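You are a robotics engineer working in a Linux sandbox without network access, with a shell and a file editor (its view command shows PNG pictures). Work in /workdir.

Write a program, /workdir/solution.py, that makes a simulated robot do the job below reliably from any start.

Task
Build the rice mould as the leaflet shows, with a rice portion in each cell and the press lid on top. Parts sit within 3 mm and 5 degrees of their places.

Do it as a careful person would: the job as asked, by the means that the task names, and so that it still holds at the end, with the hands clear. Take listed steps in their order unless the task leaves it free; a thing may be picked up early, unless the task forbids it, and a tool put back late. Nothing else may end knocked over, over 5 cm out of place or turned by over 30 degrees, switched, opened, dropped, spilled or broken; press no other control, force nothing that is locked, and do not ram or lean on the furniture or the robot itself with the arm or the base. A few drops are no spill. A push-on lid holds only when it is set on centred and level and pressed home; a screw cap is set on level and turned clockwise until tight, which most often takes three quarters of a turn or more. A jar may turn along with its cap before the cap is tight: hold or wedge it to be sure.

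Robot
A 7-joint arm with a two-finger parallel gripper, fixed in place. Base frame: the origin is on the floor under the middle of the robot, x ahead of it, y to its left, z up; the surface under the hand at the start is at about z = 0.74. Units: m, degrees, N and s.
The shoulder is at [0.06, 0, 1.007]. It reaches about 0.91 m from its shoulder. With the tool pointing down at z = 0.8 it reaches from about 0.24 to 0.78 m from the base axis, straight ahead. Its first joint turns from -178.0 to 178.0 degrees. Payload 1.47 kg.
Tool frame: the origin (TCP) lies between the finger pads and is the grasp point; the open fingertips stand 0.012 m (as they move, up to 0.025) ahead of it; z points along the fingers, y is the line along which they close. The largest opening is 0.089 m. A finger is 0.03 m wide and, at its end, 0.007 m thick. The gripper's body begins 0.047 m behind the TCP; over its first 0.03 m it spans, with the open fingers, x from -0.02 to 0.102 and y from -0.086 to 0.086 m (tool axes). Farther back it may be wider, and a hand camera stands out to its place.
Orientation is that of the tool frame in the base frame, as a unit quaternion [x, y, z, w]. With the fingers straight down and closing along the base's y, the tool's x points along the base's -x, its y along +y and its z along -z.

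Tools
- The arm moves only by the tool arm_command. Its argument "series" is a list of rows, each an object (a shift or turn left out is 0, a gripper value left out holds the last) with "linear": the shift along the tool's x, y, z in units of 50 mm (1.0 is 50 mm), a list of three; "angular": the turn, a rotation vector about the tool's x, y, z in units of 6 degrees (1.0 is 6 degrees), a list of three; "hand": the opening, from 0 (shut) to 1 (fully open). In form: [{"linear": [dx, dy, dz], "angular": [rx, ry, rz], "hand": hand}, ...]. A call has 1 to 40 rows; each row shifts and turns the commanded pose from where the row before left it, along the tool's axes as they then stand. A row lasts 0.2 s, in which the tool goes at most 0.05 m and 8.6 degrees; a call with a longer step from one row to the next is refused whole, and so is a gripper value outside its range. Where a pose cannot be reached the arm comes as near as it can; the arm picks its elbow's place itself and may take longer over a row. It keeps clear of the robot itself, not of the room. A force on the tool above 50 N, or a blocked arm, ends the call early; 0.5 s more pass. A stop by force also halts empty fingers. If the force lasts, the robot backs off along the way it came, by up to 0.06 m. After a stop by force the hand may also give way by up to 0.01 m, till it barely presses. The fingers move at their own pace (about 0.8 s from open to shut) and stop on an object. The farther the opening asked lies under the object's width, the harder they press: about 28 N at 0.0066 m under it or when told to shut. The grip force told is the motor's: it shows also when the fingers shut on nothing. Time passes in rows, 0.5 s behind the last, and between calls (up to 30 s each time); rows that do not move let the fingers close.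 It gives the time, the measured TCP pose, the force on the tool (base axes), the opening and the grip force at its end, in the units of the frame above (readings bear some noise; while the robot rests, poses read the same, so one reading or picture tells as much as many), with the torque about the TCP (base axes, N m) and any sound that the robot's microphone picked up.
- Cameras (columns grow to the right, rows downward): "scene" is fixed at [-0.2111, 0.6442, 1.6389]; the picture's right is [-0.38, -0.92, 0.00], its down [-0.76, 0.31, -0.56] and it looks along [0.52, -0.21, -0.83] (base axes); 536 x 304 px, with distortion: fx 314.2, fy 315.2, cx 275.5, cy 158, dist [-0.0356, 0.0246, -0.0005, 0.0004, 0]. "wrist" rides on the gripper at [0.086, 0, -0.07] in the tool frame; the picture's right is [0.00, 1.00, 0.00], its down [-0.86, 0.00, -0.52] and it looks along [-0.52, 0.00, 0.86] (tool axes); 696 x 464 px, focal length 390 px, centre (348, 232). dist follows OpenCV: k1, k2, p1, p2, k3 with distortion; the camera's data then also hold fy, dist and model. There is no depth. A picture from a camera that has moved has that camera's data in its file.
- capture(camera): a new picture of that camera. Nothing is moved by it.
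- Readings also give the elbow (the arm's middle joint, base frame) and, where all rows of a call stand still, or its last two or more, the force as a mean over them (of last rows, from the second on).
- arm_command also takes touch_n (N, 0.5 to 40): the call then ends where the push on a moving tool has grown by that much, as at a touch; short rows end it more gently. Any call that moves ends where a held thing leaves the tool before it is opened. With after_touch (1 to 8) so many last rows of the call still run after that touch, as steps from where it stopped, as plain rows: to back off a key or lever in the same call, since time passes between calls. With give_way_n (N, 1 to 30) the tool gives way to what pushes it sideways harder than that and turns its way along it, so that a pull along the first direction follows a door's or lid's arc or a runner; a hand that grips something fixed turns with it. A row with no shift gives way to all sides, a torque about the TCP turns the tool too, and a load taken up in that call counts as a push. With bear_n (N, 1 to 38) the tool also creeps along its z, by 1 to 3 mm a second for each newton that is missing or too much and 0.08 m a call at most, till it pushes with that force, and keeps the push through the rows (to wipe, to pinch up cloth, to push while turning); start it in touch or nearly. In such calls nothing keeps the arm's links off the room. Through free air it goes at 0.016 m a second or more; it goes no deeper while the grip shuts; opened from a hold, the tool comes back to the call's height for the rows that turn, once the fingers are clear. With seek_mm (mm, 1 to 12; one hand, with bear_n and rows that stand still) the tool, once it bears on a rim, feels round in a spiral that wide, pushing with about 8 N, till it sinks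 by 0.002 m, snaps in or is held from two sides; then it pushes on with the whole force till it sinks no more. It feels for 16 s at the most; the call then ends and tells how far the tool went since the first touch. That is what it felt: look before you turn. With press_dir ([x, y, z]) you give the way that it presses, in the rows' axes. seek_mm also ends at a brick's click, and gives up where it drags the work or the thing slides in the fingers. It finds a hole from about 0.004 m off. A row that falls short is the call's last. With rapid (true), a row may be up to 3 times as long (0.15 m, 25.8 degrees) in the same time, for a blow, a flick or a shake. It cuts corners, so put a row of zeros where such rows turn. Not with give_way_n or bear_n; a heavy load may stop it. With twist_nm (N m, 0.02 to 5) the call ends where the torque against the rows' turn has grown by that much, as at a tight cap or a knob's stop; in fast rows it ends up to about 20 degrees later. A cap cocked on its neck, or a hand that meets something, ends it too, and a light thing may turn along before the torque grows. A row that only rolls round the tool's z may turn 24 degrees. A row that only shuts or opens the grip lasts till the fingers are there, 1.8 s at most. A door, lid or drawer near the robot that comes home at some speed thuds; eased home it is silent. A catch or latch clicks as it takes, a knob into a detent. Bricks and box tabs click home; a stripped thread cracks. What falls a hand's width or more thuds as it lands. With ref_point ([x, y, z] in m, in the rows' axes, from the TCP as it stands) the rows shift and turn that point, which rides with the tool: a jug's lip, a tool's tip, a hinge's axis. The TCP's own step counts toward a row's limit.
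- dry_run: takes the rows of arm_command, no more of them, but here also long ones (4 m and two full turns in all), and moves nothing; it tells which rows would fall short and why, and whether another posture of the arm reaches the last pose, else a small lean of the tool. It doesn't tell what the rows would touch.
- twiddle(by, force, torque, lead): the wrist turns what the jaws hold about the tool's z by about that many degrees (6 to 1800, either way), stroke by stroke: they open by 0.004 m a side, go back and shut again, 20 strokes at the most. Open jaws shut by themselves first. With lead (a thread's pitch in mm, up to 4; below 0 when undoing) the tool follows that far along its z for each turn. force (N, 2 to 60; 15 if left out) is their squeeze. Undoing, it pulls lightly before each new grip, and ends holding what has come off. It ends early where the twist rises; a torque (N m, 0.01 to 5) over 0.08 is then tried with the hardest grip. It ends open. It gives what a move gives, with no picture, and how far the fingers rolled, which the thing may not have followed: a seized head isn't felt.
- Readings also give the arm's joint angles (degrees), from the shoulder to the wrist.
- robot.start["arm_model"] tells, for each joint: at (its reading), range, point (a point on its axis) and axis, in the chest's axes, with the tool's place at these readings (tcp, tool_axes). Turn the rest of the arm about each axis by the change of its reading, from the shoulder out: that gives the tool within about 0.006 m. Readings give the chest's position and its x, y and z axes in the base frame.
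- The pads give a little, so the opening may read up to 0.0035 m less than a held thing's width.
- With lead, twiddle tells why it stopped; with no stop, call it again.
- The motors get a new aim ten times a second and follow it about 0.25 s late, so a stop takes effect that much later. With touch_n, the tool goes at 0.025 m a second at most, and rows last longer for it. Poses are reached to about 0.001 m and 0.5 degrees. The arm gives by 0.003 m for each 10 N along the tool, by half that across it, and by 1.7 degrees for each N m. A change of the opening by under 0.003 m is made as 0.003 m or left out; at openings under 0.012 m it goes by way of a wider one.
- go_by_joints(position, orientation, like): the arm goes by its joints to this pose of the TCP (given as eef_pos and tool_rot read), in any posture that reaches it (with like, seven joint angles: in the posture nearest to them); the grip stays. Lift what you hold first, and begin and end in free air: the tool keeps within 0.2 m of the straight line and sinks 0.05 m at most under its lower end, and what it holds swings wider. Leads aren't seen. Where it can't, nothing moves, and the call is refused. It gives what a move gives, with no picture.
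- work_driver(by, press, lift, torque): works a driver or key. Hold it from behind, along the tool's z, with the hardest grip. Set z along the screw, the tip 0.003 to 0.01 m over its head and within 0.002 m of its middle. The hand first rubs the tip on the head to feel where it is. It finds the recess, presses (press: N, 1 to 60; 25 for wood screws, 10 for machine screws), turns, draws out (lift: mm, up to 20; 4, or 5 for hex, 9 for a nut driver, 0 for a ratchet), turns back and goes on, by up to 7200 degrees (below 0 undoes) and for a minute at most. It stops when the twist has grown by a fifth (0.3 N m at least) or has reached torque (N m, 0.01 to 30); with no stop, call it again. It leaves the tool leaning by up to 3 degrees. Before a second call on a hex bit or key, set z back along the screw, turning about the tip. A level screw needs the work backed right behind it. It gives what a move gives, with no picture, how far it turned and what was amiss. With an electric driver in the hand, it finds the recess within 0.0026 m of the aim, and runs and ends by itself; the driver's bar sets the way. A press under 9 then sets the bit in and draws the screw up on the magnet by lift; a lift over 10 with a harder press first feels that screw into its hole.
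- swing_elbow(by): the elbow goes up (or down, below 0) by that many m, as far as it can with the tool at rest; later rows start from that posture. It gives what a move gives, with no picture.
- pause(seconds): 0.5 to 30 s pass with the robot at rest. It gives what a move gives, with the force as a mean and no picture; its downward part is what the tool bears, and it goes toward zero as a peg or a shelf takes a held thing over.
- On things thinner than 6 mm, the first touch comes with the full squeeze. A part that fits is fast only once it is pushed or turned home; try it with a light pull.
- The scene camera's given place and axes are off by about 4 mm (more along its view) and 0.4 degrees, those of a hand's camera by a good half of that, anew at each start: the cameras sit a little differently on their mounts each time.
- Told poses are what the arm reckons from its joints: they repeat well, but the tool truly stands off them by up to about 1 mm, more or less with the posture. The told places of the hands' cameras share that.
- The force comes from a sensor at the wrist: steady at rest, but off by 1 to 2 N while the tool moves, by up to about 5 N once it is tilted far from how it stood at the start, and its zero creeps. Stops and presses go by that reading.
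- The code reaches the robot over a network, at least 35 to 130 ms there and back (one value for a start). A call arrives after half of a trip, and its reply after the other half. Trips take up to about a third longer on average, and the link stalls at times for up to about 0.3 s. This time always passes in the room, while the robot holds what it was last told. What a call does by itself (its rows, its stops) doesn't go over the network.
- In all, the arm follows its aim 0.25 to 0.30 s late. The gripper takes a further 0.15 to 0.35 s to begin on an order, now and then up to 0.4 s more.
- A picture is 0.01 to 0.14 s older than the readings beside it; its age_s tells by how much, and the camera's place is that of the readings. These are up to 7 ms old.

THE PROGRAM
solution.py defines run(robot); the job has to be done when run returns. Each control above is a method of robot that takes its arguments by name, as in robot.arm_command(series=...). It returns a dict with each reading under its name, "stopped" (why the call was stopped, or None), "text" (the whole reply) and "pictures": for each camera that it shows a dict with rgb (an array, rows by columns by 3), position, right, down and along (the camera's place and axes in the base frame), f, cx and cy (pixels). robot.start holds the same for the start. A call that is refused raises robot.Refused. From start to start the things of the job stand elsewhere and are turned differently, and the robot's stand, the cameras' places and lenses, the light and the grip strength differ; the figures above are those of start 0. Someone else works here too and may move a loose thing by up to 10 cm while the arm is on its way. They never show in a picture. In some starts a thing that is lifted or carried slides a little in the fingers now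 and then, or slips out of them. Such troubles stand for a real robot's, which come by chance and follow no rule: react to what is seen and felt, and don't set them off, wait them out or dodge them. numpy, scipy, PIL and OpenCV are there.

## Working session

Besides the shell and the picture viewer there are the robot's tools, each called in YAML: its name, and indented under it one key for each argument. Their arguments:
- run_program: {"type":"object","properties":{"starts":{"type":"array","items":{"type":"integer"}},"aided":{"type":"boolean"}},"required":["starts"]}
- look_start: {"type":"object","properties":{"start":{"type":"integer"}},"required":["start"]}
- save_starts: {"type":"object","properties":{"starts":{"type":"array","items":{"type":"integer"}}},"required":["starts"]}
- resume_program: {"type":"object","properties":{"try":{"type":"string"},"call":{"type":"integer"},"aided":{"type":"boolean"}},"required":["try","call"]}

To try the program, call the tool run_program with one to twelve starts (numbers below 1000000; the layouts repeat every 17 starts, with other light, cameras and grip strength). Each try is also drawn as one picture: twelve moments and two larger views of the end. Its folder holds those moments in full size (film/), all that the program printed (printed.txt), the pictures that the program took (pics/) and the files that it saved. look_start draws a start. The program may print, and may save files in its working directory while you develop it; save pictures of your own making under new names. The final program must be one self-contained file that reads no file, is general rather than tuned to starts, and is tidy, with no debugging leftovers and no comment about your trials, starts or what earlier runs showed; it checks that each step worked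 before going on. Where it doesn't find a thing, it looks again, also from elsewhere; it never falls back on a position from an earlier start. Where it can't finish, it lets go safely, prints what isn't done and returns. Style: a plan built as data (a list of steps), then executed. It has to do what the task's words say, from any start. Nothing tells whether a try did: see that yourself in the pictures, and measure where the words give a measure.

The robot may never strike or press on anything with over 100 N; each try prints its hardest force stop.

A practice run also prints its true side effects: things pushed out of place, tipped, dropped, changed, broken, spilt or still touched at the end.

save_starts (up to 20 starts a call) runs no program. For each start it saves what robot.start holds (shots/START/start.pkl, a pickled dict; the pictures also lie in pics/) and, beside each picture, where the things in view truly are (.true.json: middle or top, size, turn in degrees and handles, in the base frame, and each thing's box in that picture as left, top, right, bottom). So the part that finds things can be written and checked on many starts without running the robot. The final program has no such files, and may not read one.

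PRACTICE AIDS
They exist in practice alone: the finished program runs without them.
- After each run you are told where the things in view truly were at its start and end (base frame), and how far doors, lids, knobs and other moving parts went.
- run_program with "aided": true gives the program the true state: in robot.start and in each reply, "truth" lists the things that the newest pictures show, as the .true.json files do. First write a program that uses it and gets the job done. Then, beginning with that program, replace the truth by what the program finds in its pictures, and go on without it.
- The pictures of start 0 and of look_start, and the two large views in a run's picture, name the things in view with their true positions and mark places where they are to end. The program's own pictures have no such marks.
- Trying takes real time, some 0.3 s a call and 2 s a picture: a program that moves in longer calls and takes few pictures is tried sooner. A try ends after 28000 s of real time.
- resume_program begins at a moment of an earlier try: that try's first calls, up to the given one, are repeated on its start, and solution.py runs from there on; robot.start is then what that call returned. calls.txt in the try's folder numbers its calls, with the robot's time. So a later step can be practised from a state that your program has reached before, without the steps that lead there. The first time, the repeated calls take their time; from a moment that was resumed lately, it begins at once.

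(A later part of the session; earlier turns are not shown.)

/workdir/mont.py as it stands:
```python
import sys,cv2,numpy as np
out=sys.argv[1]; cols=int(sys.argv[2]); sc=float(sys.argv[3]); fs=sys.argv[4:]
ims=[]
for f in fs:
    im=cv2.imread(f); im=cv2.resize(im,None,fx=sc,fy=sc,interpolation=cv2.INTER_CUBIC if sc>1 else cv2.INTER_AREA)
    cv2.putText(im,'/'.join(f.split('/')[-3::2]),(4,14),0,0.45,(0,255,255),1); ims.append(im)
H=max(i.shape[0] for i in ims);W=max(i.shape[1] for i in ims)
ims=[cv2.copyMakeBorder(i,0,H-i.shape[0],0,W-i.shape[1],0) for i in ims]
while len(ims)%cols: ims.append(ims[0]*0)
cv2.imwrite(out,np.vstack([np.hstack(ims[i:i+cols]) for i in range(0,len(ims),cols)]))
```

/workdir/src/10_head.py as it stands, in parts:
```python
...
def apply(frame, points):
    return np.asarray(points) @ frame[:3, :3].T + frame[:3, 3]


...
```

```bash
cd /workdir && ls runs/027_start103 runs/027_start103/pics | head -120 | tr '\n' ' '; echo; cat runs/027_start103/printed.txt; sed -n 285,400p runs/027_start103/calls.txt | cut -c1-200
```

```text
runs/027_start103: calls.txt film film.png pics printed.txt solution.py  runs/027_start103/pics: 000_scene.json 000_scene.png 000_wrist.json 000_wrist.png 003_wrist.json 003_wrist.png 007_wrist.json 007_wrist.png 011_wrist.json 011_wrist.png 015_wrist.json 015_wrist.png 018_wrist.json 018_wrist.png 022_wrist.json 022_wrist.png 027_wrist.json 027_wrist.png 038_wrist.json 038_wrist.png 042_wrist.json 042_wrist.png 049_wrist.json 049_wrist.png 055_wrist.json 055_wrist.png 066_wrist.json 066_wrist.png 070_wrist.json 070_wrist.png 077_wrist.json 077_wrist.png 083_wrist.json 083_wrist.png 094_wrist.json 094_wrist.png 101_wrist.json 101_wrist.png 107_wrist.json 107_wrist.png 117_wrist.json 117_wrist.png 124_wrist.json 124_wrist.png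 130_wrist.json 130_wrist.png 140_wrist.json 140_wrist.png 147_wrist.json 147_wrist.png 153_wrist.json 153_wrist.png 163_wrist.json 163_wrist.png 170_wrist.json 170_wrist.png 175_wrist.json 175_wrist.png 185_wrist.json 185_wrist.png 192_wrist.json 192_wrist.png 197_wrist.json 197_wrist.png 207_wrist.json 207_wrist.png 214_wrist.json 214_wrist.png 219_wrist.json 219_wrist.png 229_wrist.json 229_wrist.png 235_wrist.json 235_wrist.png 240_wrist.json 240_wrist.png 249_wrist.json 249_wrist.png 256_wrist.json 256_wrist.png 260_wrist.json 260_wrist.png 270_wrist.json 270_wrist.png 276_wrist.json 276_wrist.png 280_wrist.json 280_wrist.png 290_wrist.json 290_wrist.png 296_wrist.json 296_wrist.png 300_wrist.json 300_wrist.png 310_wrist.json 310_wrist.png 316_wrist.json 316_wrist.png 319_wrist.json 319_wrist.png 328_wrist.json 328_wrist.png 356_wrist.json 356_wrist.png 359_wrist.json 359_wrist.png 368_wrist.json 368_wrist.png 371_wrist.json 371_wrist.png 374_wrist.json 
press lid: the lid does not sit in its place
press lid: the base is not where it was
press lid: the base is not where it was
press lid: no lid can be found and taken
press lid: no lid can be found and taken
press lid: no lid can be found and taken
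press lid: no lid can be found and taken
Not done: press lid
285 425.8 s arm_command
286 427.4 s arm_command
287 428.8 s arm_command
288 432.6 s go_by_joints
289 433.8 s pause
290 433.8 s capture
291 435.7 s arm_command
292 439.4 s arm_command
293 440.6 s arm_command
294 445.8 s arm_command
295 446.7 s arm_command
296 448.2 s arm_command
297 456.9 s arm_command
298 458.7 s arm_command
299 459.5 s arm_command
300 460.7 s arm_command
301 462.0 s arm_command
302 464.5 s arm_command
303 466.2 s arm_command
304 469.0 s arm_command
305 470.8 s arm_command
306 474.4 s arm_command
307 476.5 s arm_command
308 480.1 s arm_command
309 482.2 s arm_command
310 483.7 s arm_command
311 484.9 s arm_command
312 486.0 s arm_command
313 488.2 s arm_command
314 490.6 s go_by_joints
315 491.6 s pause
316 491.7 s capture
317 494.2 s go_by_joints
318 495.3 s pause
319 495.4 s capture
320 497.5 s arm_command
321 499.7 s arm_command
322 501.0 s arm_command
323 501.8 s arm_command
324 502.6 s arm_command
325 503.9 s go_by_joints
326 504.9 s pause
327 505.0 s capture
328 506.4 s go_by_joints
329 507.5 s pause
330 507.6 s capture
331 511.4 s go_by_joints
332 512.5 s pause
333 512.5 s capture
334 516.3 s go_by_joints
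335 517.4 s pause
336 517.4 s capture
337 521.3 s go_by_joints
338 522.4 s pause
339 522.5 s capture
340 526.4 s go_by_joints
341 527.9 s arm_command
342 528.9 s pause
343 529.0 s capture
344 532.4 s arm_command
345 533.8 s go_by_joints
346 535.0 s arm_command
347 536.1 s pause
348 536.2 s capture
349 538.7 s arm_command
350 539.9 s go_by_joints
351 541.2 s arm_command
352 542.3 s pause
353 542.3 s capture
354 544.8 s arm_command
355 547.3 s go_by_joints
356 549.4 s arm_command
357 550.5 s pause
358 550.5 s capture
359 552.9 s arm_command
360 555.0 s go_by_joints
361 556.2 s arm_command
362 557.3 s pause
363 557.4 s capture
364 560.2 s arm_command
365 562.7 s go_by_joints
366 563.8 s pause
367 563.9 s capture
368 567.6 s go_by_joints
369 568.7 s pause
370 568.8 s capture
371 572.5 s go_by_joints
372 573.5 s pause
373 573.6 s capture
374 578.4 s go_by_joints
375 579.5 s pause
376 579.6 s capture
377 583.2 s go_by_joints
378 584.3 s pause
379 584.4 s capture
380 585.8 s go_by_joints
381 586.8 s pause
382 586.9 s capture
383 590.6 s go_by_joints
384 591.6 s pause
385 591.7 s capture
386 594.8 s go_by_joints
387 595.9 s pause
388 596.0 s capture
389 600.7 s go_by_joints
390 601.7 s pause
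391 601.8 s capture
392 605.5 s go_by_joints
393 607.5 s arm_command
394 608.6 s pause
395 608.7 s capture
396 611.3 s arm_command
397 612.9 s go_by_joints
398 614.1 s arm_command
399 615.2 s pause
400 615.3 s capture
```

View /workdir/runs/027_start103/film.png

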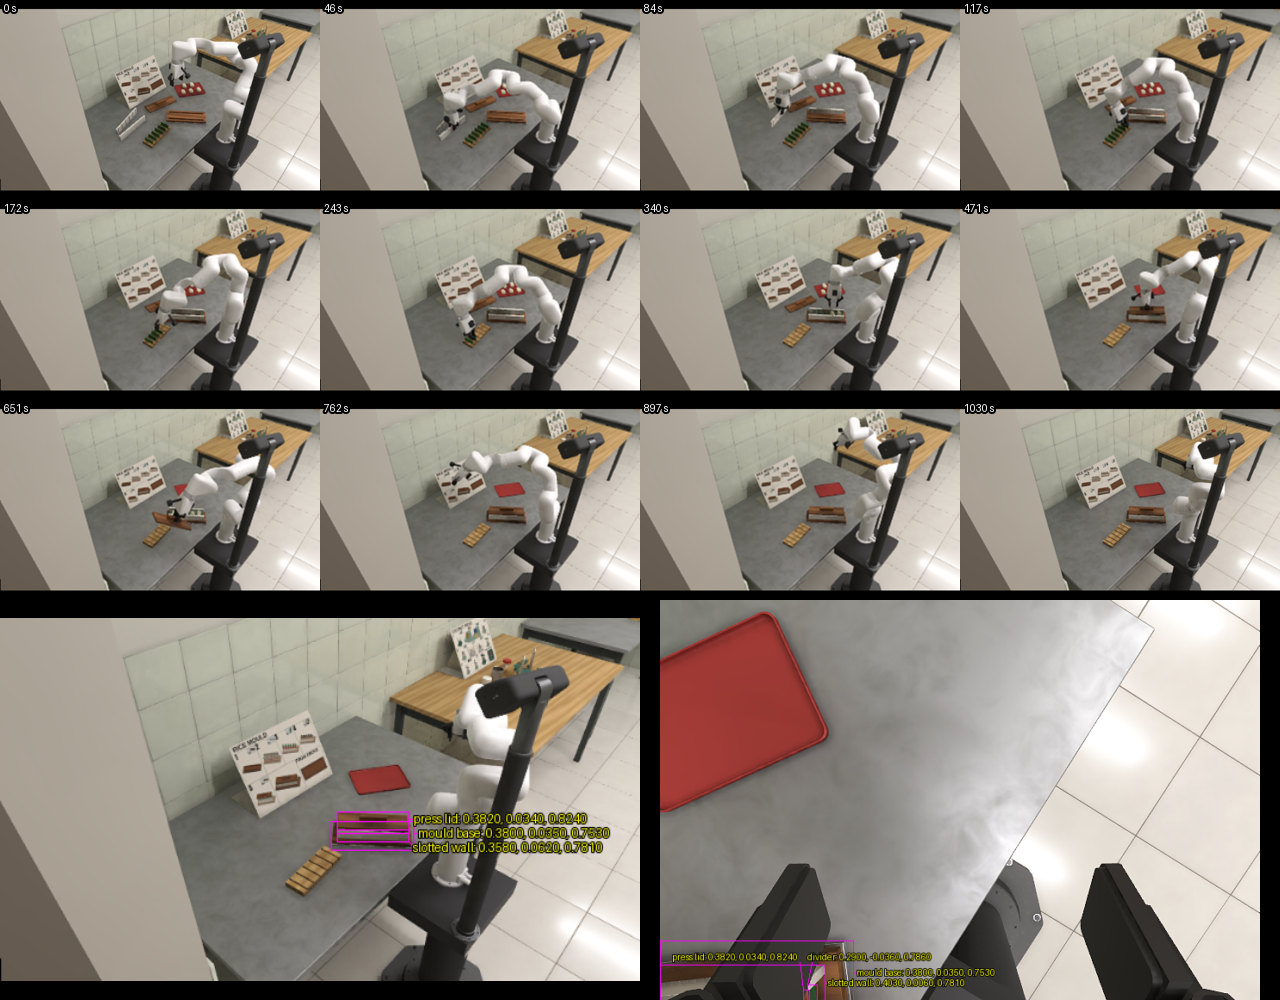

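```bash
cd /workdir && ls runs/027_start103/pics/*_wrist.png | sed 's/.*\///; s/_wrist.png//' | tr '\n' ' '; echo; grep -c capture runs/027_start103/calls.txt; cat replay.py; cat dev.py
```

```text
000 003 007 011 015 018 022 027 038 042 049 055 066 070 077 083 094 101 107 117 124 130 140 147 153 163 170 175 185 192 197 207 214 219 229 235 240 249 256 260 270 276 280 290 296 300 310 316 319 328 356 359 368 371 374 377 380 385 390 395 400 406 410 413 416 419 423 426 429 432 435 439 445 450 455 460 464 467 471 474 483 486 489 493 497 502 507 512 517 522 525 528 531 534 537 540 545 550 555 560 565 569 572 576 579 582 585 588 592 597 603 608 613 617 620 623 626 629 632 636 640 645 650 655 660 664 667 671 675 678 681 684 688 693 698 704 709 713 716 719 722 
140
import re,glob,numpy as np,core as C,dev
def events(d,pat):
    txt=open(d+'/printed.txt').read()
    m=re.search(r'cal \[(.*?)\]',txt)
    if not m: return
    v=np.array(m.group(1).replace('|','').split(),float); cor=C.pose(v[:3]/1000,v[3:])
    calls=[l.split() for l in open(d+'/calls.txt')]
    caps=[float(c[1]) for c in calls if c[3]=='capture']
    pics=sorted(glob.glob(d+'/pics/*_wrist.png'))[1:]
    lines=txt.splitlines(); grasp=None
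    for k,l in enumerate(lines):
        if ' grasp ' in l: grasp=l.split()[2:]
        if re.search(pat,l):
            t=float(l.split()[0]); i=min(range(len(caps)),key=lambda i:abs(caps[i]-t))
            yield l,pics[i],cor,grasp
def T(l):
    m=re.search(r'T\((\S+) (\S+) (\S+) yaw (\S+) tilt (\S+)\)',l); return np.array(m.groups(),float) if m else None
import json,cv2,numpy as np,glob
def load(f):
    f=f.replace('.png','').replace('.json','')
    p=json.load(open(f+'.json')); p['rgb']=cv2.imread(f+'.png')[:,:,::-1].copy()
    for k in ('position','right','down','along'): p[k]=np.array(p[k])
    return p
def proj(p,X):
    d=X-p['position']; z=d@p['along']
    return np.stack([p['cx']+p['f']*(d@p['right'])/z,p['cy']+p['f']*(d@p['down'])/z],-1)
def rect(p,c,yaw,z,xr,yr,res):
    a=np.radians(yaw); u=np.array([np.cos(a),np.sin(a),0]); v=np.array([-np.sin(a),np.cos(a),0])
    xs=np.arange(xr[0],xr[1],res); ys=np.arange(yr[1],yr[0],-res)
    X=np.array([c[0],c[1],z])+xs[None,:,None]*u+ys[:,None,None]*v
    uv=proj(p,X).astype(np.float32)
    im=cv2.remap(p['rgb'][:,:,::-1].copy(),uv[...,0],uv[...,1],cv2.INTER_CUBIC)
    for x in np.arange(np.ceil(xr[0]*100),xr[1]*100):
        i=int(round((x/100-xr[0])/res)); cv2.line(im,(i,0),(i,6),(0,255,255)); 
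        if x%2==0: cv2.putText(im,str(int(x*10)),(i-8,18),0,0.35,(0,255,255))
    for y in np.arange(np.ceil(yr[0]*100),yr[1]*100):
        j=int(round((yr[1]-y/100)/res)); cv2.line(im,(0,j),(6,j),(0,255,255)); cv2.putText(im,str(int(y*10)),(8,j+4),0,0.35,(0,255,255))
    return im
def draw(view,parts,others=(),sc=1.0,win=1.5):
    import core as C
    im=np.clip(view.rgb[:,:,::-1],0,255).astype(np.uint8).copy(); im[~view.free]=im[~view.free]//2+np.array([60,0,0],np.uint8)
    im=cv2.resize(im,None,fx=sc,fy=sc,interpolation=cv2.INTER_CUBIC)
    for p in parts:
        if p.kind not in C.EDGES:
            for q in view.project(C.box_corners(*p.boxes()[0])): cv2.circle(im,tuple(((q+.5)*sc-.5).round().astype(int)),2,(255,0,255),-1)
            continue
        s=C.Scan(view,p,[o for o in others if o is not p],0)
        if len(s.points)<4: continue
        t=s.matching(); o=t*0; uv=view.project(C.apply(p.frame,s.points['at']))
        for q,oo,tt in zip(uv,o,t):
            cv2.circle(im,tuple(((q+.5)*sc-.5).round().astype(int)),1,(0,255,0) if tt>.5 and abs(oo)<1.2 else (0,0,255),-1)
    return im
def tile(ims,cols):
    ims=list(ims)
    while len(ims)%cols: ims.append(ims[0]*0)
    return np.vstack([np.hstack(ims[i:i+cols]) for i in range(0,len(ims),cols)])
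```

```bash
cd /workdir && P=runs/027_start103/pics; python3 mont.py o.png 3 0.75 $P/319_wrist.png $P/328_wrist.png $P/356_wrist.png $P/359_wrist.png $P/368_wrist.png $P/371_wrist.png $P/374_wrist.png $P/377_wrist.png $P/380_wrist.png
```

```text
(no output)
```

View /workdir/o.png

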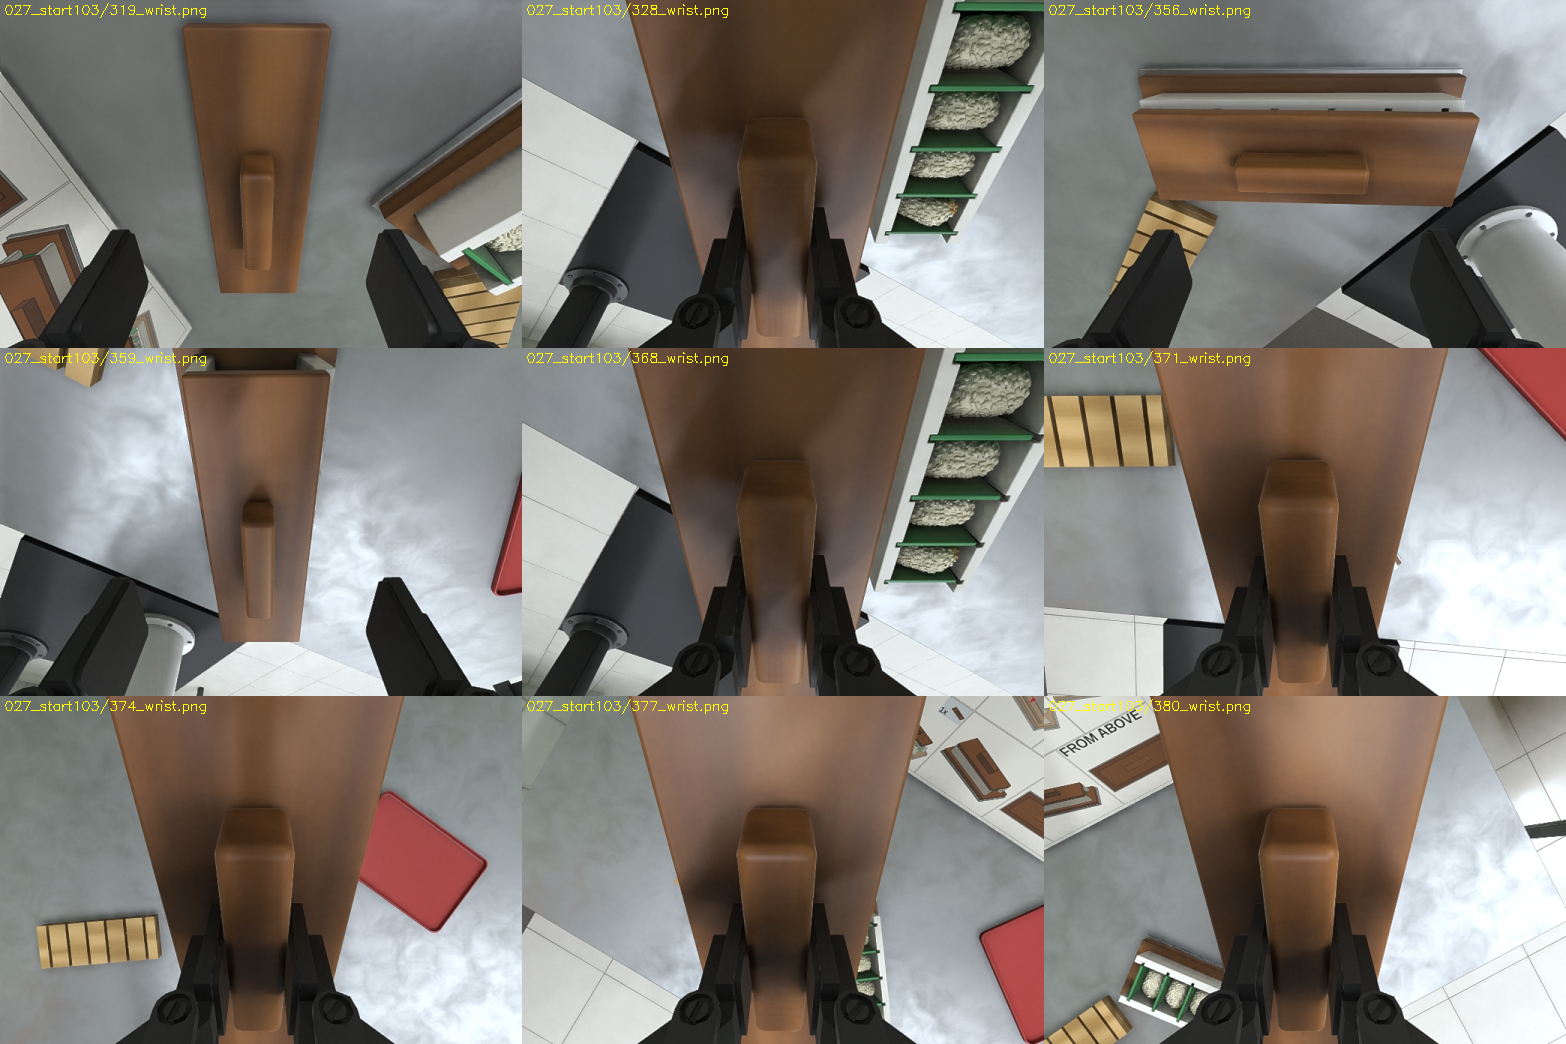

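```bash
cd /workdir && P=runs/027_start103/pics; python3 - <<'EOF'
import cv2,numpy as np
P='runs/027_start103/pics/'
a=cv2.imread(P+'328_wrist.png')[:340,440:];b=cv2.imread(P+'368_wrist.png')[:340,440:]
c=cv2.imread(P+'356_wrist.png')[70:290,110:622]
top=cv2.resize(np.hstack([a,b]),None,fx=2.5,fy=2.5,interpolation=cv2.INTER_CUBIC)
bot=cv2.resize(c,None,fx=2.5,fy=2.5,interpolation=cv2.INTER_CUBIC)
cv2.imwrite('o.png',np.vstack([top,bot]))
EOF
cat x_res.py | head -60; grep -h "centre" runs/0[12]*_start*/printed.txt | awk '{$1="";print}' | tail -80 | paste - - 
```

```text
def resumed(robot):
    D={'arm_model': {'at': [88.77, -49.48, -44.65, 119.89, -32.75, 98.32, -129.22], 'range': [[-175.0, 175.0], [-116.0, 118.0], [-175.0, 175.0], [-3.0, 181.0], [-175.0, 175.0], [-95.0, 178.0], [-175.0, 175.0]], 'point': [[0.06, 0.0, 0.0], [0.06, 0.0, 0.0], [0.0552, -0.2227, 0.1904], [0.0926, -0.1992, 0.2188], [0.3334, 0.0294, 0.333], [0.3334, 0.0294, 0.333], [0.3816, 0.0882, 0.236]], 'axis': [[0.0, 0.0, 1.0], [-0.9998, 0.0215, 0.0], [-0.0164, -0.76, 0.6498], [-0.7014, 0.4719, 0.5343], [0.626, 0.7663, 0.145], [-0.7743, 0.6328, -0.0012], [0.0011, -0.0005, -1.0]], 'slides': [False, False, False, False, False, False, False], 'tcp': [0.3818, 0.0882, 0.0862], 'tool_axes': [[-1.0, 0.0006, -0.0011], [0.0006, 1.0, -0.0005], [0.0011, -0.0005, -1.0]]}, 'chest position': [0.0001, -0.0001, 1.007], 'scene': {'position': [0.1182, 0.7287, 1.5335], 'along': [0.3243, -0.6075, -0.7251]}}
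    r=dict(robot.pause(seconds=0.5)); r.update(D); r['pictures']={'wrist':robot.capture(camera='wrist')['pictures']['wrist'],'scene':D['scene']}
    class R:
        start=r
        def __getattr__(s,k): return getattr(robot,k)
    return R()
 centre [1.88 -0.28 -0.18 | 0.07 -0.02 0.03] [-0.2 0. -2.8]	 centre [-3.71 -0.81 0.19 | 0.07 -0.02 0.03] [ 2.2 -0.2 -2.4]
 centre [-0.12 -7.67 -0.69 | -0.04 -0.03 -0.10] [ 0.8 -0.9 -2.7]	 centre [-0.43 8.00 0.20 | 0.19 -0.01 -0.10] [ 0.7 1.2 -2.7]
 centre [3.11 0.30 -0.30 | 0.07 -0.19 -0.21] [-0.3 0.2 -3.4]	 centre [-2.57 0.19 -0.21 | 0.01 -0.09 -0.21] [ 0.9 0.4 -3.2]
 centre [0.09 -8.68 -0.61 | -0.09 -0.15 0.04] [ 0.1 -0.9 -3. ]	 centre [-0.22 7.47 -0.21 | 0.27 -0.06 0.04] [ 0. 1.6 -2.3]
 centre [2.69 -0.06 -0.13 | -0.10 -0.32 0.25] [-0.9 -0.5 -3. ]	 centre [-2.70 0.08 0.68 | 0.07 -0.00 0.25] [ 1.4 -0. -2.8]
 centre [-0.10 -6.94 -0.22 | -0.09 -0.16 -0.07] [ 0.2 -1.7 -2.9]	 centre [-0.41 8.89 -0.42 | 0.31 -0.09 -0.07] [ 0.2 0.9 -2.7]
 centre [ 0.003 -0.0028]	 centre [ 0.0085 -0.0077]
 centre [ 0.0038 -0.0015]	 centre [ 0.0078 -0.0076]
 centre [ 0.005 -0.0008]	 centre [ 0.0095 -0.0062]
 centre [ 0.0047 -0.0007]	 centre [ 0.0087 -0.007 ]
 centre [ 0.0025 -0.0036]	 centre [ 0.008 -0.0075]
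 centre [ 0.003 -0.0029]	 centre [ 0.0084 -0.0071]
 centre [ 0.0027 -0.0028]	 centre [ 0.0068 -0.0088]
 centre [ 0.0032 -0.0024]	 centre [ 0.0081 -0.0076]
 centre [ 0.0026 -0.0029]	 centre [ 0.0086 -0.0069]
 centre [ 0.0028 -0.0029]	 centre [ 0.0091 -0.007 ]
 centre [ 0.003 -0.0027]	 centre [ 0.0063 -0.0091]
 centre [ 0.0032 -0.0024]	 centre [ 0.0088 -0.0068]
 centre [ 0.0033 -0.002 ]	 centre [ 0.0079 -0.0075]
 centre [ 0.0046 -0.0013]	 centre [ 0.009 -0.0065]
 centre [ 0.0026 -0.0031]	 centre [ 0.009 -0.0069]
 centre [ 0.0029 -0.0022]	 centre [ 0.008 -0.0072]
 centre [ 0.0017 -0.0041]	 centre [ 0.0076 -0.0083]
 centre [ 0.0033 -0.0024]	 centre [ 0.0072 -0.0085]
```

View /workdir/o.png

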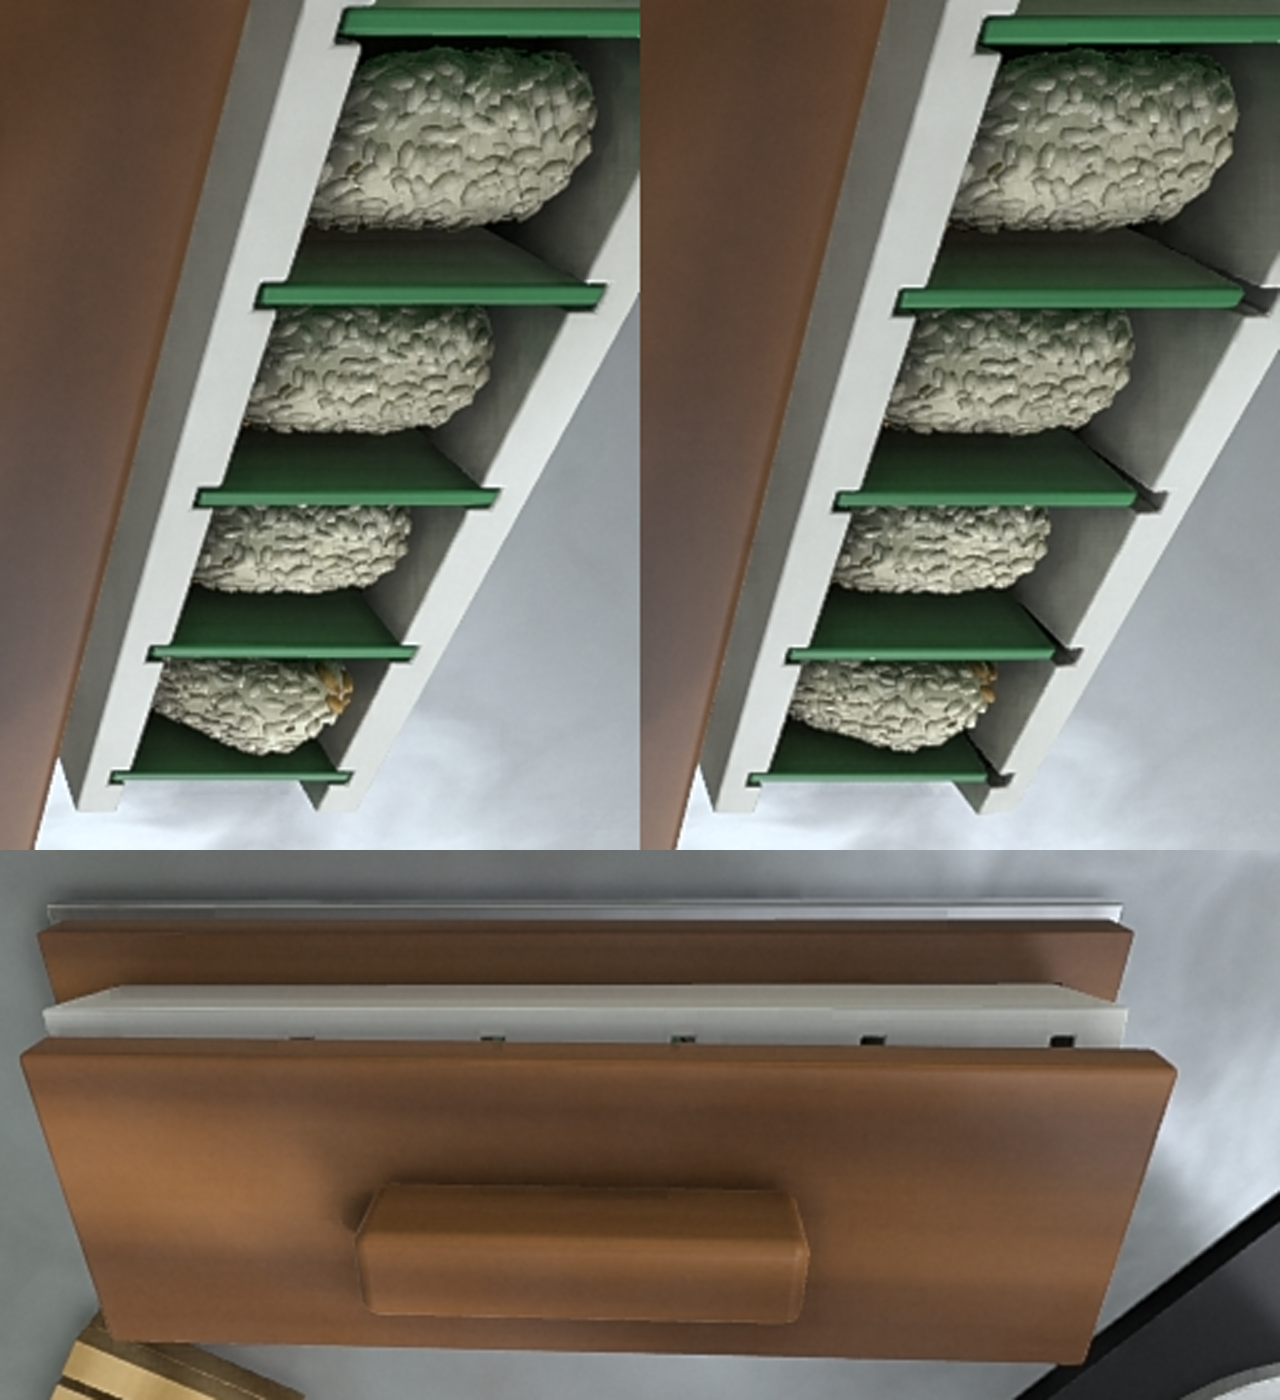

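```bash
cd /workdir && cp solution.py final_027.py && cp core.py solution.py
```

```text
(no output)
```

run_program:
  starts: [103,107]
  aided: true

```text
start 103: the program ran to its end; ended at 489 s after 325 calls; force stops 0; side effects: none; picture: runs/028_start103/film.png
truly, at the start (base frame, m): mould base middle [0.38, 0.035, 0.753], turned -142.0 degrees; slotted wall middle [0.673, 0.37, 0.765], turned -74.0 degrees; slotted wall middle [0.585, 0.39, 0.765], turned 95.0 degrees; divider middle [0.407, 0.403, 0.772], turned -84.0 degrees; divider middle [0.411, 0.367, 0.772], turned -84.0 degrees; divider middle [0.415, 0.332, 0.772], turned -84.0 degrees; divider middle [0.419, 0.296, 0.772], turned -84.0 degrees; divider middle [0.423, 0.26, 0.772], turned -84.0 degrees; divider middle [0.427, 0.224, 0.772], turned -84.0 degrees; rice portion middle [0.587, -0.19, 0.76], turned -124.0 degrees; rice portion middle [0.547, -0.248, 0.76], turned -124.0 degrees; rice portion middle [0.508, -0.305, 0.76], turned -124.0 degrees; rice portion middle [0.635, -0.265, 0.76], turned -124.0 degrees; rice portion middle [0.596, -0.322, 0.76], turned -124.0 degrees; press lid middle [0.628, 0.047, 0.764], turned -104.0 degrees; divider rack middle [0.417, 0.314, 0.751], turned -84.0 degrees
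truly, at the end (base frame, m): mould base middle [0.38, 0.035, 0.753], turned -142.0 degrees; slotted wall middle [0.358, 0.062, 0.781], turned 38.0 degrees; slotted wall middle [0.403, 0.005, 0.781], turned -142.0 degrees; press lid middle [0.382, 0.034, 0.824], turned 39.0 degrees; divider rack middle [0.417, 0.313, 0.751], turned -84.0 degrees; red tray middle [0.581, -0.271, 0.745], turned -124.0 degrees

start 107: the program ran to its end; ended at 679 s after 335 calls; force stops 0; side effects: none; picture: runs/028_start107/film.png
truly, at the start (base frame, m): mould base middle [0.46, 0.059, 0.753], turned -94.0 degrees; slotted wall middle [0.593, 0.335, 0.765], turned -87.0 degrees; slotted wall middle [0.659, 0.336, 0.765], turned 76.0 degrees; divider middle [0.348, 0.458, 0.772], turned -82.0 degrees; divider middle [0.353, 0.422, 0.772], turned -82.0 degrees; divider middle [0.358, 0.386, 0.772], turned -82.0 degrees; divider middle [0.363, 0.351, 0.772], turned -82.0 degrees; divider middle [0.368, 0.315, 0.772], turned -82.0 degrees; divider middle [0.373, 0.279, 0.772], turned -82.0 degrees; rice portion middle [0.389, -0.196, 0.76], turned -87.0 degrees; rice portion middle [0.393, -0.266, 0.76], turned -87.0 degrees; rice portion middle [0.396, -0.336, 0.76], turned -87.0 degrees; rice portion middle [0.473, -0.227, 0.76], turned -87.0 degrees; rice portion middle [0.476, -0.297, 0.76], turned -87.0 degrees; press lid middle [0.616, -0.055, 0.764], turned -79.0 degrees; divider rack middle [0.36, 0.369, 0.751], turned -82.0 degrees
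truly, at the end (base frame, m): mould base middle [0.46, 0.059, 0.753], turned -94.0 degrees; slotted wall middle [0.495, 0.057, 0.781], turned -94.0 degrees; slotted wall middle [0.433, -0.064, 0.772], turned -57.0 degrees; divider middle [0.368, 0.315, 0.772], turned -82.0 degrees; divider middle [0.373, 0.279, 0.772], turned -82.0 degrees; rice portion middle [0.389, -0.196, 0.76], turned -87.0 degrees; rice portion middle [0.393, -0.266, 0.76], turned -87.0 degrees; rice portion middle [0.396, -0.336, 0.76], turned -87.0 degrees; rice portion middle [0.473, -0.227, 0.76], turned -87.0 degrees; rice portion middle [0.476, -0.297, 0.76], turned -87.0 degrees; press lid middle [0.616, -0.055, 0.764], turned -79.0 degrees; red tray middle [0.434, -0.264, 0.745], turned -87.0 degrees
```

```bash
cd /workdir && cp final_027.py solution.py; sed -n '/== rice portion 5/,$p' runs/028_start103/printed.txt | cut -c1-220; echo ------; sed -n '/== wall 1/,$p' runs/028_start107/printed.txt | cut -c1-220 | head -90
```

```text
 390.1 == rice portion 5
 390.1 grasp rice r 0.636 0 0 0 0.019 0.033
 394.7   confirm rice [2.26 0.18 0.00 | 0.00 0.00 -0.99] T(0.7 0.3 0.0 yaw -2 tilt 0)
 399.7   grip 0.032 3.9 [0.4, 0.1, 0.3] [0.25 0.68 0.10 | -0.11 0.03 0.15]
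 406.5   inhand 0.032 3.7 T(1.0 0.7 1.1 yaw -1 tilt 0)
 406.5   held [1.46 0.00 0.01 | 0.00 -0.00 0.00] T(-0.4 0.7 1.1 yaw -1 tilt 0)
 406.5   track [0.97 0.99 1.  ] [-0.19 -0.46 0.00 | 0.00 0.00 0.06] [0.33 -0.38 0.00 | 0.00 0.00 -0.01] [-0.72 -0.54 0.00 | 0.00 0.00 0.14]
 414.0   track [0.97 1.   1.  ] [-0.00 0.13 0.00 | 0.00 0.00 -0.05] [0.43 0.24 0.00 | 0.00 0.00 -0.07] [-0.43 0.02 0.00 | 0.00 0.00 -0.04]
 414.0   check rice 1.0
 414.0   placed T(-1.1 1.4 -0.5 yaw 1 tilt 0)
 414.0 == press lid
 414.0 grasp lid r 0.571 0 -6 0 0.024 0.022
 417.6   confirm 1.00 2 [0.37 0.49 0.00 | 0.00 0.00 -0.02] T(-1.0 0.7 0.0 yaw -0 tilt 0)
 424.5   grip 0.0221 28.0 [-0.1, 0.1, 0.7] [0.28 0.39 0.33 | -0.11 -0.35 0.18]
 431.0   inhand 0.0221 28.2 T(1.1 -0.0 0.4 yaw -0 tilt 0)
 431.0   hold quality 0.83
 431.0   held [0.06 -0.07 0.51 | -0.00 0.27 0.14] T(1.0 0.0 -0.1 yaw -0 tilt 0)
 431.0   track [0.89 0.99 1.  ] [0.81 -0.12 0.00 | 0.00 0.00 -0.08] [1.15 -0.06 0.00 | 0.00 0.00 -0.06] [0.47 -0.17 0.00 | 0.00 0.00 -0.10]
 437.7   seat 0 [-2.05 0.54 -12.81 | 0.03 -0.15 -0.13] [0.3, 0.2, -2.3] [-0.05, 0.05, 0.0]
 445.2   seat 0.0015 [-0.87 -0.26 -9.02 | -0.09 0.18 -0.24] [0.7, 0.0, -0.5] [-0.13, 0.2, 0.03]
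 457.6   seat 0.003 [-0.91 0.17 -8.61 | 0.22 0.04 0.00] [0.5, 0.0, -2.9] [0.01, 0.09, -0.01]
 465.3   centre [ 0.0044 -0.0044]
 476.5   centre [ 0.0088 -0.0089]
 487.9   check 0.98 [-0.79 -1.62 0.33 | -0.18 -0.59 1.12]
 487.9   placed T(-0.5 -2.2 0.0 yaw 1 tilt 1)
END                                                                                                                                                                                                                         
------
  38.4 == wall 1
  38.4 grasp wall r 0.628 0 0 0 0.033 0.012
  43.6   confirm 1.00 2 [-0.30 0.85 0.00 | 0.00 0.00 -0.00] T(-0.0 0.3 0.0 yaw 1 tilt 0)
  48.8   grip 0.012 25.4 [-0.2, -0.4, 0.0] [-0.29 -0.08 0.17 | 0.00 -0.16 0.04]
  54.8   inhand 0.012 25.0 T(-0.5 -0.4 0.4 yaw 0 tilt 0)
  54.8   hold quality 1.00
  54.8   held [-0.79 -0.10 0.67 | 0.00 -0.25 -0.02] T(0.2 -0.3 -0.2 yaw 0 tilt 0)
  54.8   track [0.82] [-0.07 -0.06 0.00 | 0.00 0.00 -0.08]
  57.8   inhand 0.012 25.3 T(0.7 0.2 -0.4 yaw 0 tilt 0)
  57.8   hold quality 1.00
  57.8   held [-0.00 0.02 0.06 | 0.00 -0.03 0.02] T(0.7 0.1 -0.4 yaw 0 tilt 0)
  57.8   track [0.89] [0.00 -0.23 0.00 | 0.00 0.00 0.13]
  61.6   seat 0 [0.71 0.58 -0.64 | -0.16 -0.27 -0.04] [-0.5, 0.1, 0.7] [0.11, 0.03, 0.01]
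  66.3   check 1.00 [-0.43 0.34 0.30 | -0.00 -0.25 0.03]
  66.3   placed T(-0.2 -0.1 0.0 yaw 0 tilt 0)
  66.3 == wall 2
  66.3 grasp wall r 0.686 0 0 0 0.033 0.012
  73.0   confirm 1.00 1 [0.26 -0.77 0.00 | 0.00 0.00 -0.03] T(0.5 -0.1 0.0 yaw -0 tilt 0)
  79.5   grip 0.012 24.8 [0.4, -0.2, 0.1] [-0.16 -0.89 -0.50 | 0.02 0.16 -0.08]
  83.9 SWING STOPPED [0.4956, 0.1811, 0.8925] []
wall 2: a move was stopped: the held thing left the tool; the commanded pose is now the measured one
  83.9 TROUBLE a move was stopped: the held thing left the tool; the commanded pose i
  83.9 LOST wall [495.80 181.38 900.60 | -0.37 -0.50 81.97]
  88.6 survey {'wall': [(0.9, 'flat wall')]}
  88.6   TRUTH [('wall', [0.495, 0.057, 0.781], -94.0, 0), ('wall', [0.569, 0.204, 0.746], 87.0, 90)]
  88.6 grasp wall r 0.355 0.04 30 40 0.033 0.012
  88.6 grasp flat_wall r 0.548 0.03 0 0 0.01 0.05
  88.6   ledge base [0.00 51.00 12.00 | 0.00 0.00 0.00]
 111.6   confirm 0.97 2 [0.77 -0.19 0.00 | 0.00 0.00 -0.07] T(0.2 0.0 0.0 yaw 0 tilt 90)
 116.7   grip 0.05 19.8 [0.0, -0.4, 0.0] [0.32 0.07 0.67 | 0.08 -0.08 0.01]
 118.8 STOPPED stopped in row 3: the held thing left the tool; the commanded pose is now the measured one [0.5699, 0.2338, 0.8552] 0.0472
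wall 2: a move was stopped: stopped in row 3: the held thing left the tool; the commanded pose is now the measured one
 118.8 TROUBLE a move was stopped: stopped in row 3: the held thing left the tool; th
 118.8 LOST flat wall [568.42 204.14 842.93 | 0.00 0.00 86.68]
 123.6 survey {'wall': [(0.9, 'flat wall')]}
 123.6   TRUTH [('wall', [0.495, 0.057, 0.781], -94.0, 0), ('wall', [0.569, 0.204, 0.746], 85.0, 90)]
 123.6 grasp wall r 0.355 0.04 30 40 0.033 0.012
 123.6 grasp flat_wall r 0.548 0.03 0 0 0.01 0.05
 123.6   ledge base [0.00 51.00 12.00 | 0.00 0.00 0.00]
 147.1   confirm 0.99 2 [0.61 -0.52 0.00 | 0.00 0.00 -0.03] T(-1.0 -0.4 0.0 yaw -0 tilt 90)
 152.3   grip 0.05 19.6 [-0.1, -0.1, 0.5] [0.34 0.12 0.10 | -0.24 0.09 -0.01]
 168.6 grasp wall r 0.355 0.04 30 40 0.033 0.012
 188.3   confirm 1.00 1 [-0.35 0.46 0.00 | 0.00 0.00 -0.20] T(0.2 -0.1 0.0 yaw 0 tilt 90)
 194.5   grip 0.0237 24.6 [-2.5, -2.0, 9.4] [0.03 -3.80 -1.74 | 0.79 0.20 0.91]
 196.6 SWING REFUSED
 203.6 STOPPED stopped in row 32: the held thing left the tool; the commanded pose is now the measured one [0.4073, 0.0533, 0.9006] 0.0
wall 2: a move was stopped: stopped in row 32: the held thing left the tool; the commanded pose is now the measured one
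 203.6 TROUBLE a move was stopped: stopped in row 32: the held thing left the tool; t
 203.6 LOST wall [433.73 52.49 868.33 | -39.93 -68.81 -123.54]
 300.8 survey {'wall': []}
 300.8   TRUTH [('wall', [0.495, 0.057, 0.781], -94.0, 0), ('wall', [0.433, -0.064, 0.772], -57.0, 90)]
 393.1 survey {'wall': []}
wall 2: no wall can be found and taken
 393.1 TROUBLE no wall can be found and taken
 486.5 survey {'wall': []}
wall 2: no wall can be found and taken
 486.5 TROUBLE no wall can be found and taken
 577.9 survey {'wall': []}
wall 2: no wall can be found and taken
 577.9 TROUBLE no wall can be found and taken
 674.4 survey {'wall': []}
wall 2: no wall can be found and taken
 674.4 TROUBLE no wall can be found and taken
Not done: wall 2, divider 1, divider 6, divider 3, divider 4, divider 2, divider 5, rice portion 1, rice portion 2, rice portion 3, rice portion 4, rice portion 5, press lid
END                                                                                                                                                                                                                         
```

View /workdir/runs/028_start107/film.png

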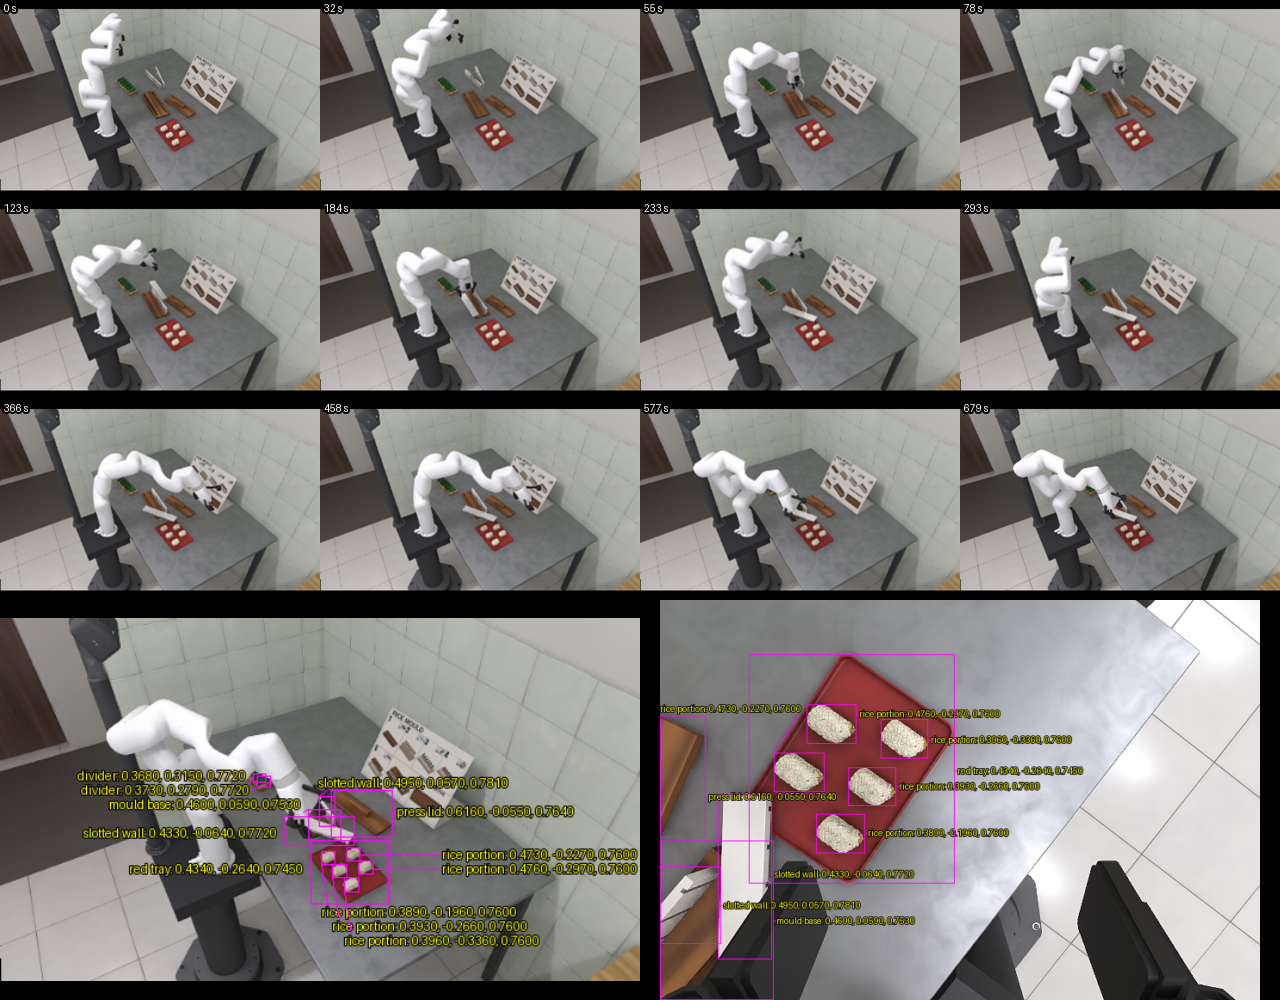

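```bash
cd /workdir && sed -n 283,325p runs/028_start103/calls.txt | paste - - - ; cat > solution.py <<'EOF'
import numpy as np
from scipy.spatial.transform import Rotation as R
def run(robot):
    def rep(tag):
        r=robot.pause(seconds=0.5); c=robot.capture(camera='wrist')
        t=c.get('truth'); t=t['things'] if isinstance(t,dict) else t
        print(tag,r['eef_pos'],r['wrist_force'],r['ft_torque'],r['grip_width'],r['joint angles'],[(x['centre'],x['yaw'],x['tilt']) for x in t if 'lid' in x['name']])
        return r
    r=rep('start')
    down=R.from_quat(r['tool_rot']).inv().apply([0,0,-1])
    robot.arm_command(series=[{'linear':(down*0.2).tolist()}]*5)
    rep('50')
    for k in range(16):
        q=robot.arm_command(series=[{'linear':(down*0.04).tolist()}],touch_n=6)
        print(q['stopped'])
        r=rep(52+2*k)
        if r['wrist_force'][2]>5: break
    print(' '*3000)
EOF
```

```text
283 409.3 s arm_command	284 410.5 s arm_command	285 411.6 s arm_command
286 414.0 s arm_command	287 414.1 s capture	288 416.5 s go_by_joints
289 417.6 s pause	290 417.7 s capture	291 420.6 s arm_command
292 423.1 s arm_command	293 424.5 s arm_command	294 425.5 s arm_command
295 426.9 s arm_command	296 429.9 s go_by_joints	297 431.0 s pause
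298 431.1 s capture	299 432.9 s arm_command	300 436.5 s arm_command
301 437.7 s arm_command	302 443.0 s arm_command	303 443.8 s arm_command
304 445.2 s arm_command	305 453.8 s arm_command	306 455.7 s arm_command
307 456.5 s arm_command	308 457.6 s arm_command	309 458.9 s arm_command
310 461.3 s arm_command	311 462.9 s arm_command	312 465.3 s arm_command
313 466.9 s arm_command	314 470.7 s arm_command	315 472.8 s arm_command
316 476.5 s arm_command	317 478.6 s arm_command	318 479.9 s arm_command
319 481.2 s arm_command	320 482.2 s arm_command	321 484.5 s arm_command
322 486.8 s go_by_joints	323 487.9 s pause	324 488.0 s capture
325 488.9 s arm_command		
```

resume_program:
  try: "028_start103"
  call: 299
  aided: true

```text
start 103: the program ran to its end; ended at 463 s after 44 calls; force stops 0; side effects: md press is still touched; picture: runs/029_start103/film.png
truly, at the start (base frame, m): mould base middle [0.38, 0.035, 0.753], turned -142.0 degrees; slotted wall middle [0.673, 0.37, 0.765], turned -74.0 degrees; slotted wall middle [0.585, 0.39, 0.765], turned 95.0 degrees; divider middle [0.407, 0.403, 0.772], turned -84.0 degrees; divider middle [0.411, 0.367, 0.772], turned -84.0 degrees; divider middle [0.415, 0.332, 0.772], turned -84.0 degrees; divider middle [0.419, 0.296, 0.772], turned -84.0 degrees; divider middle [0.423, 0.26, 0.772], turned -84.0 degrees; divider middle [0.427, 0.224, 0.772], turned -84.0 degrees; rice portion middle [0.587, -0.19, 0.76], turned -124.0 degrees; rice portion middle [0.547, -0.248, 0.76], turned -124.0 degrees; rice portion middle [0.508, -0.305, 0.76], turned -124.0 degrees; rice portion middle [0.635, -0.265, 0.76], turned -124.0 degrees; rice portion middle [0.596, -0.322, 0.76], turned -124.0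 degrees; press lid middle [0.628, 0.047, 0.764], turned -104.0 degrees; divider rack middle [0.417, 0.314, 0.751], turned -84.0 degrees
truly, at the end (base frame, m): mould base middle [0.38, 0.035, 0.753], turned -142.0 degrees; slotted wall middle [0.358, 0.063, 0.781], turned 38.0 degrees; press lid middle [0.382, 0.036, 0.832], turned 38.0 degrees; divider rack middle [0.417, 0.313, 0.751], turned -84.0 degrees; red tray middle [0.581, -0.271, 0.745], turned -124.0 degrees
```

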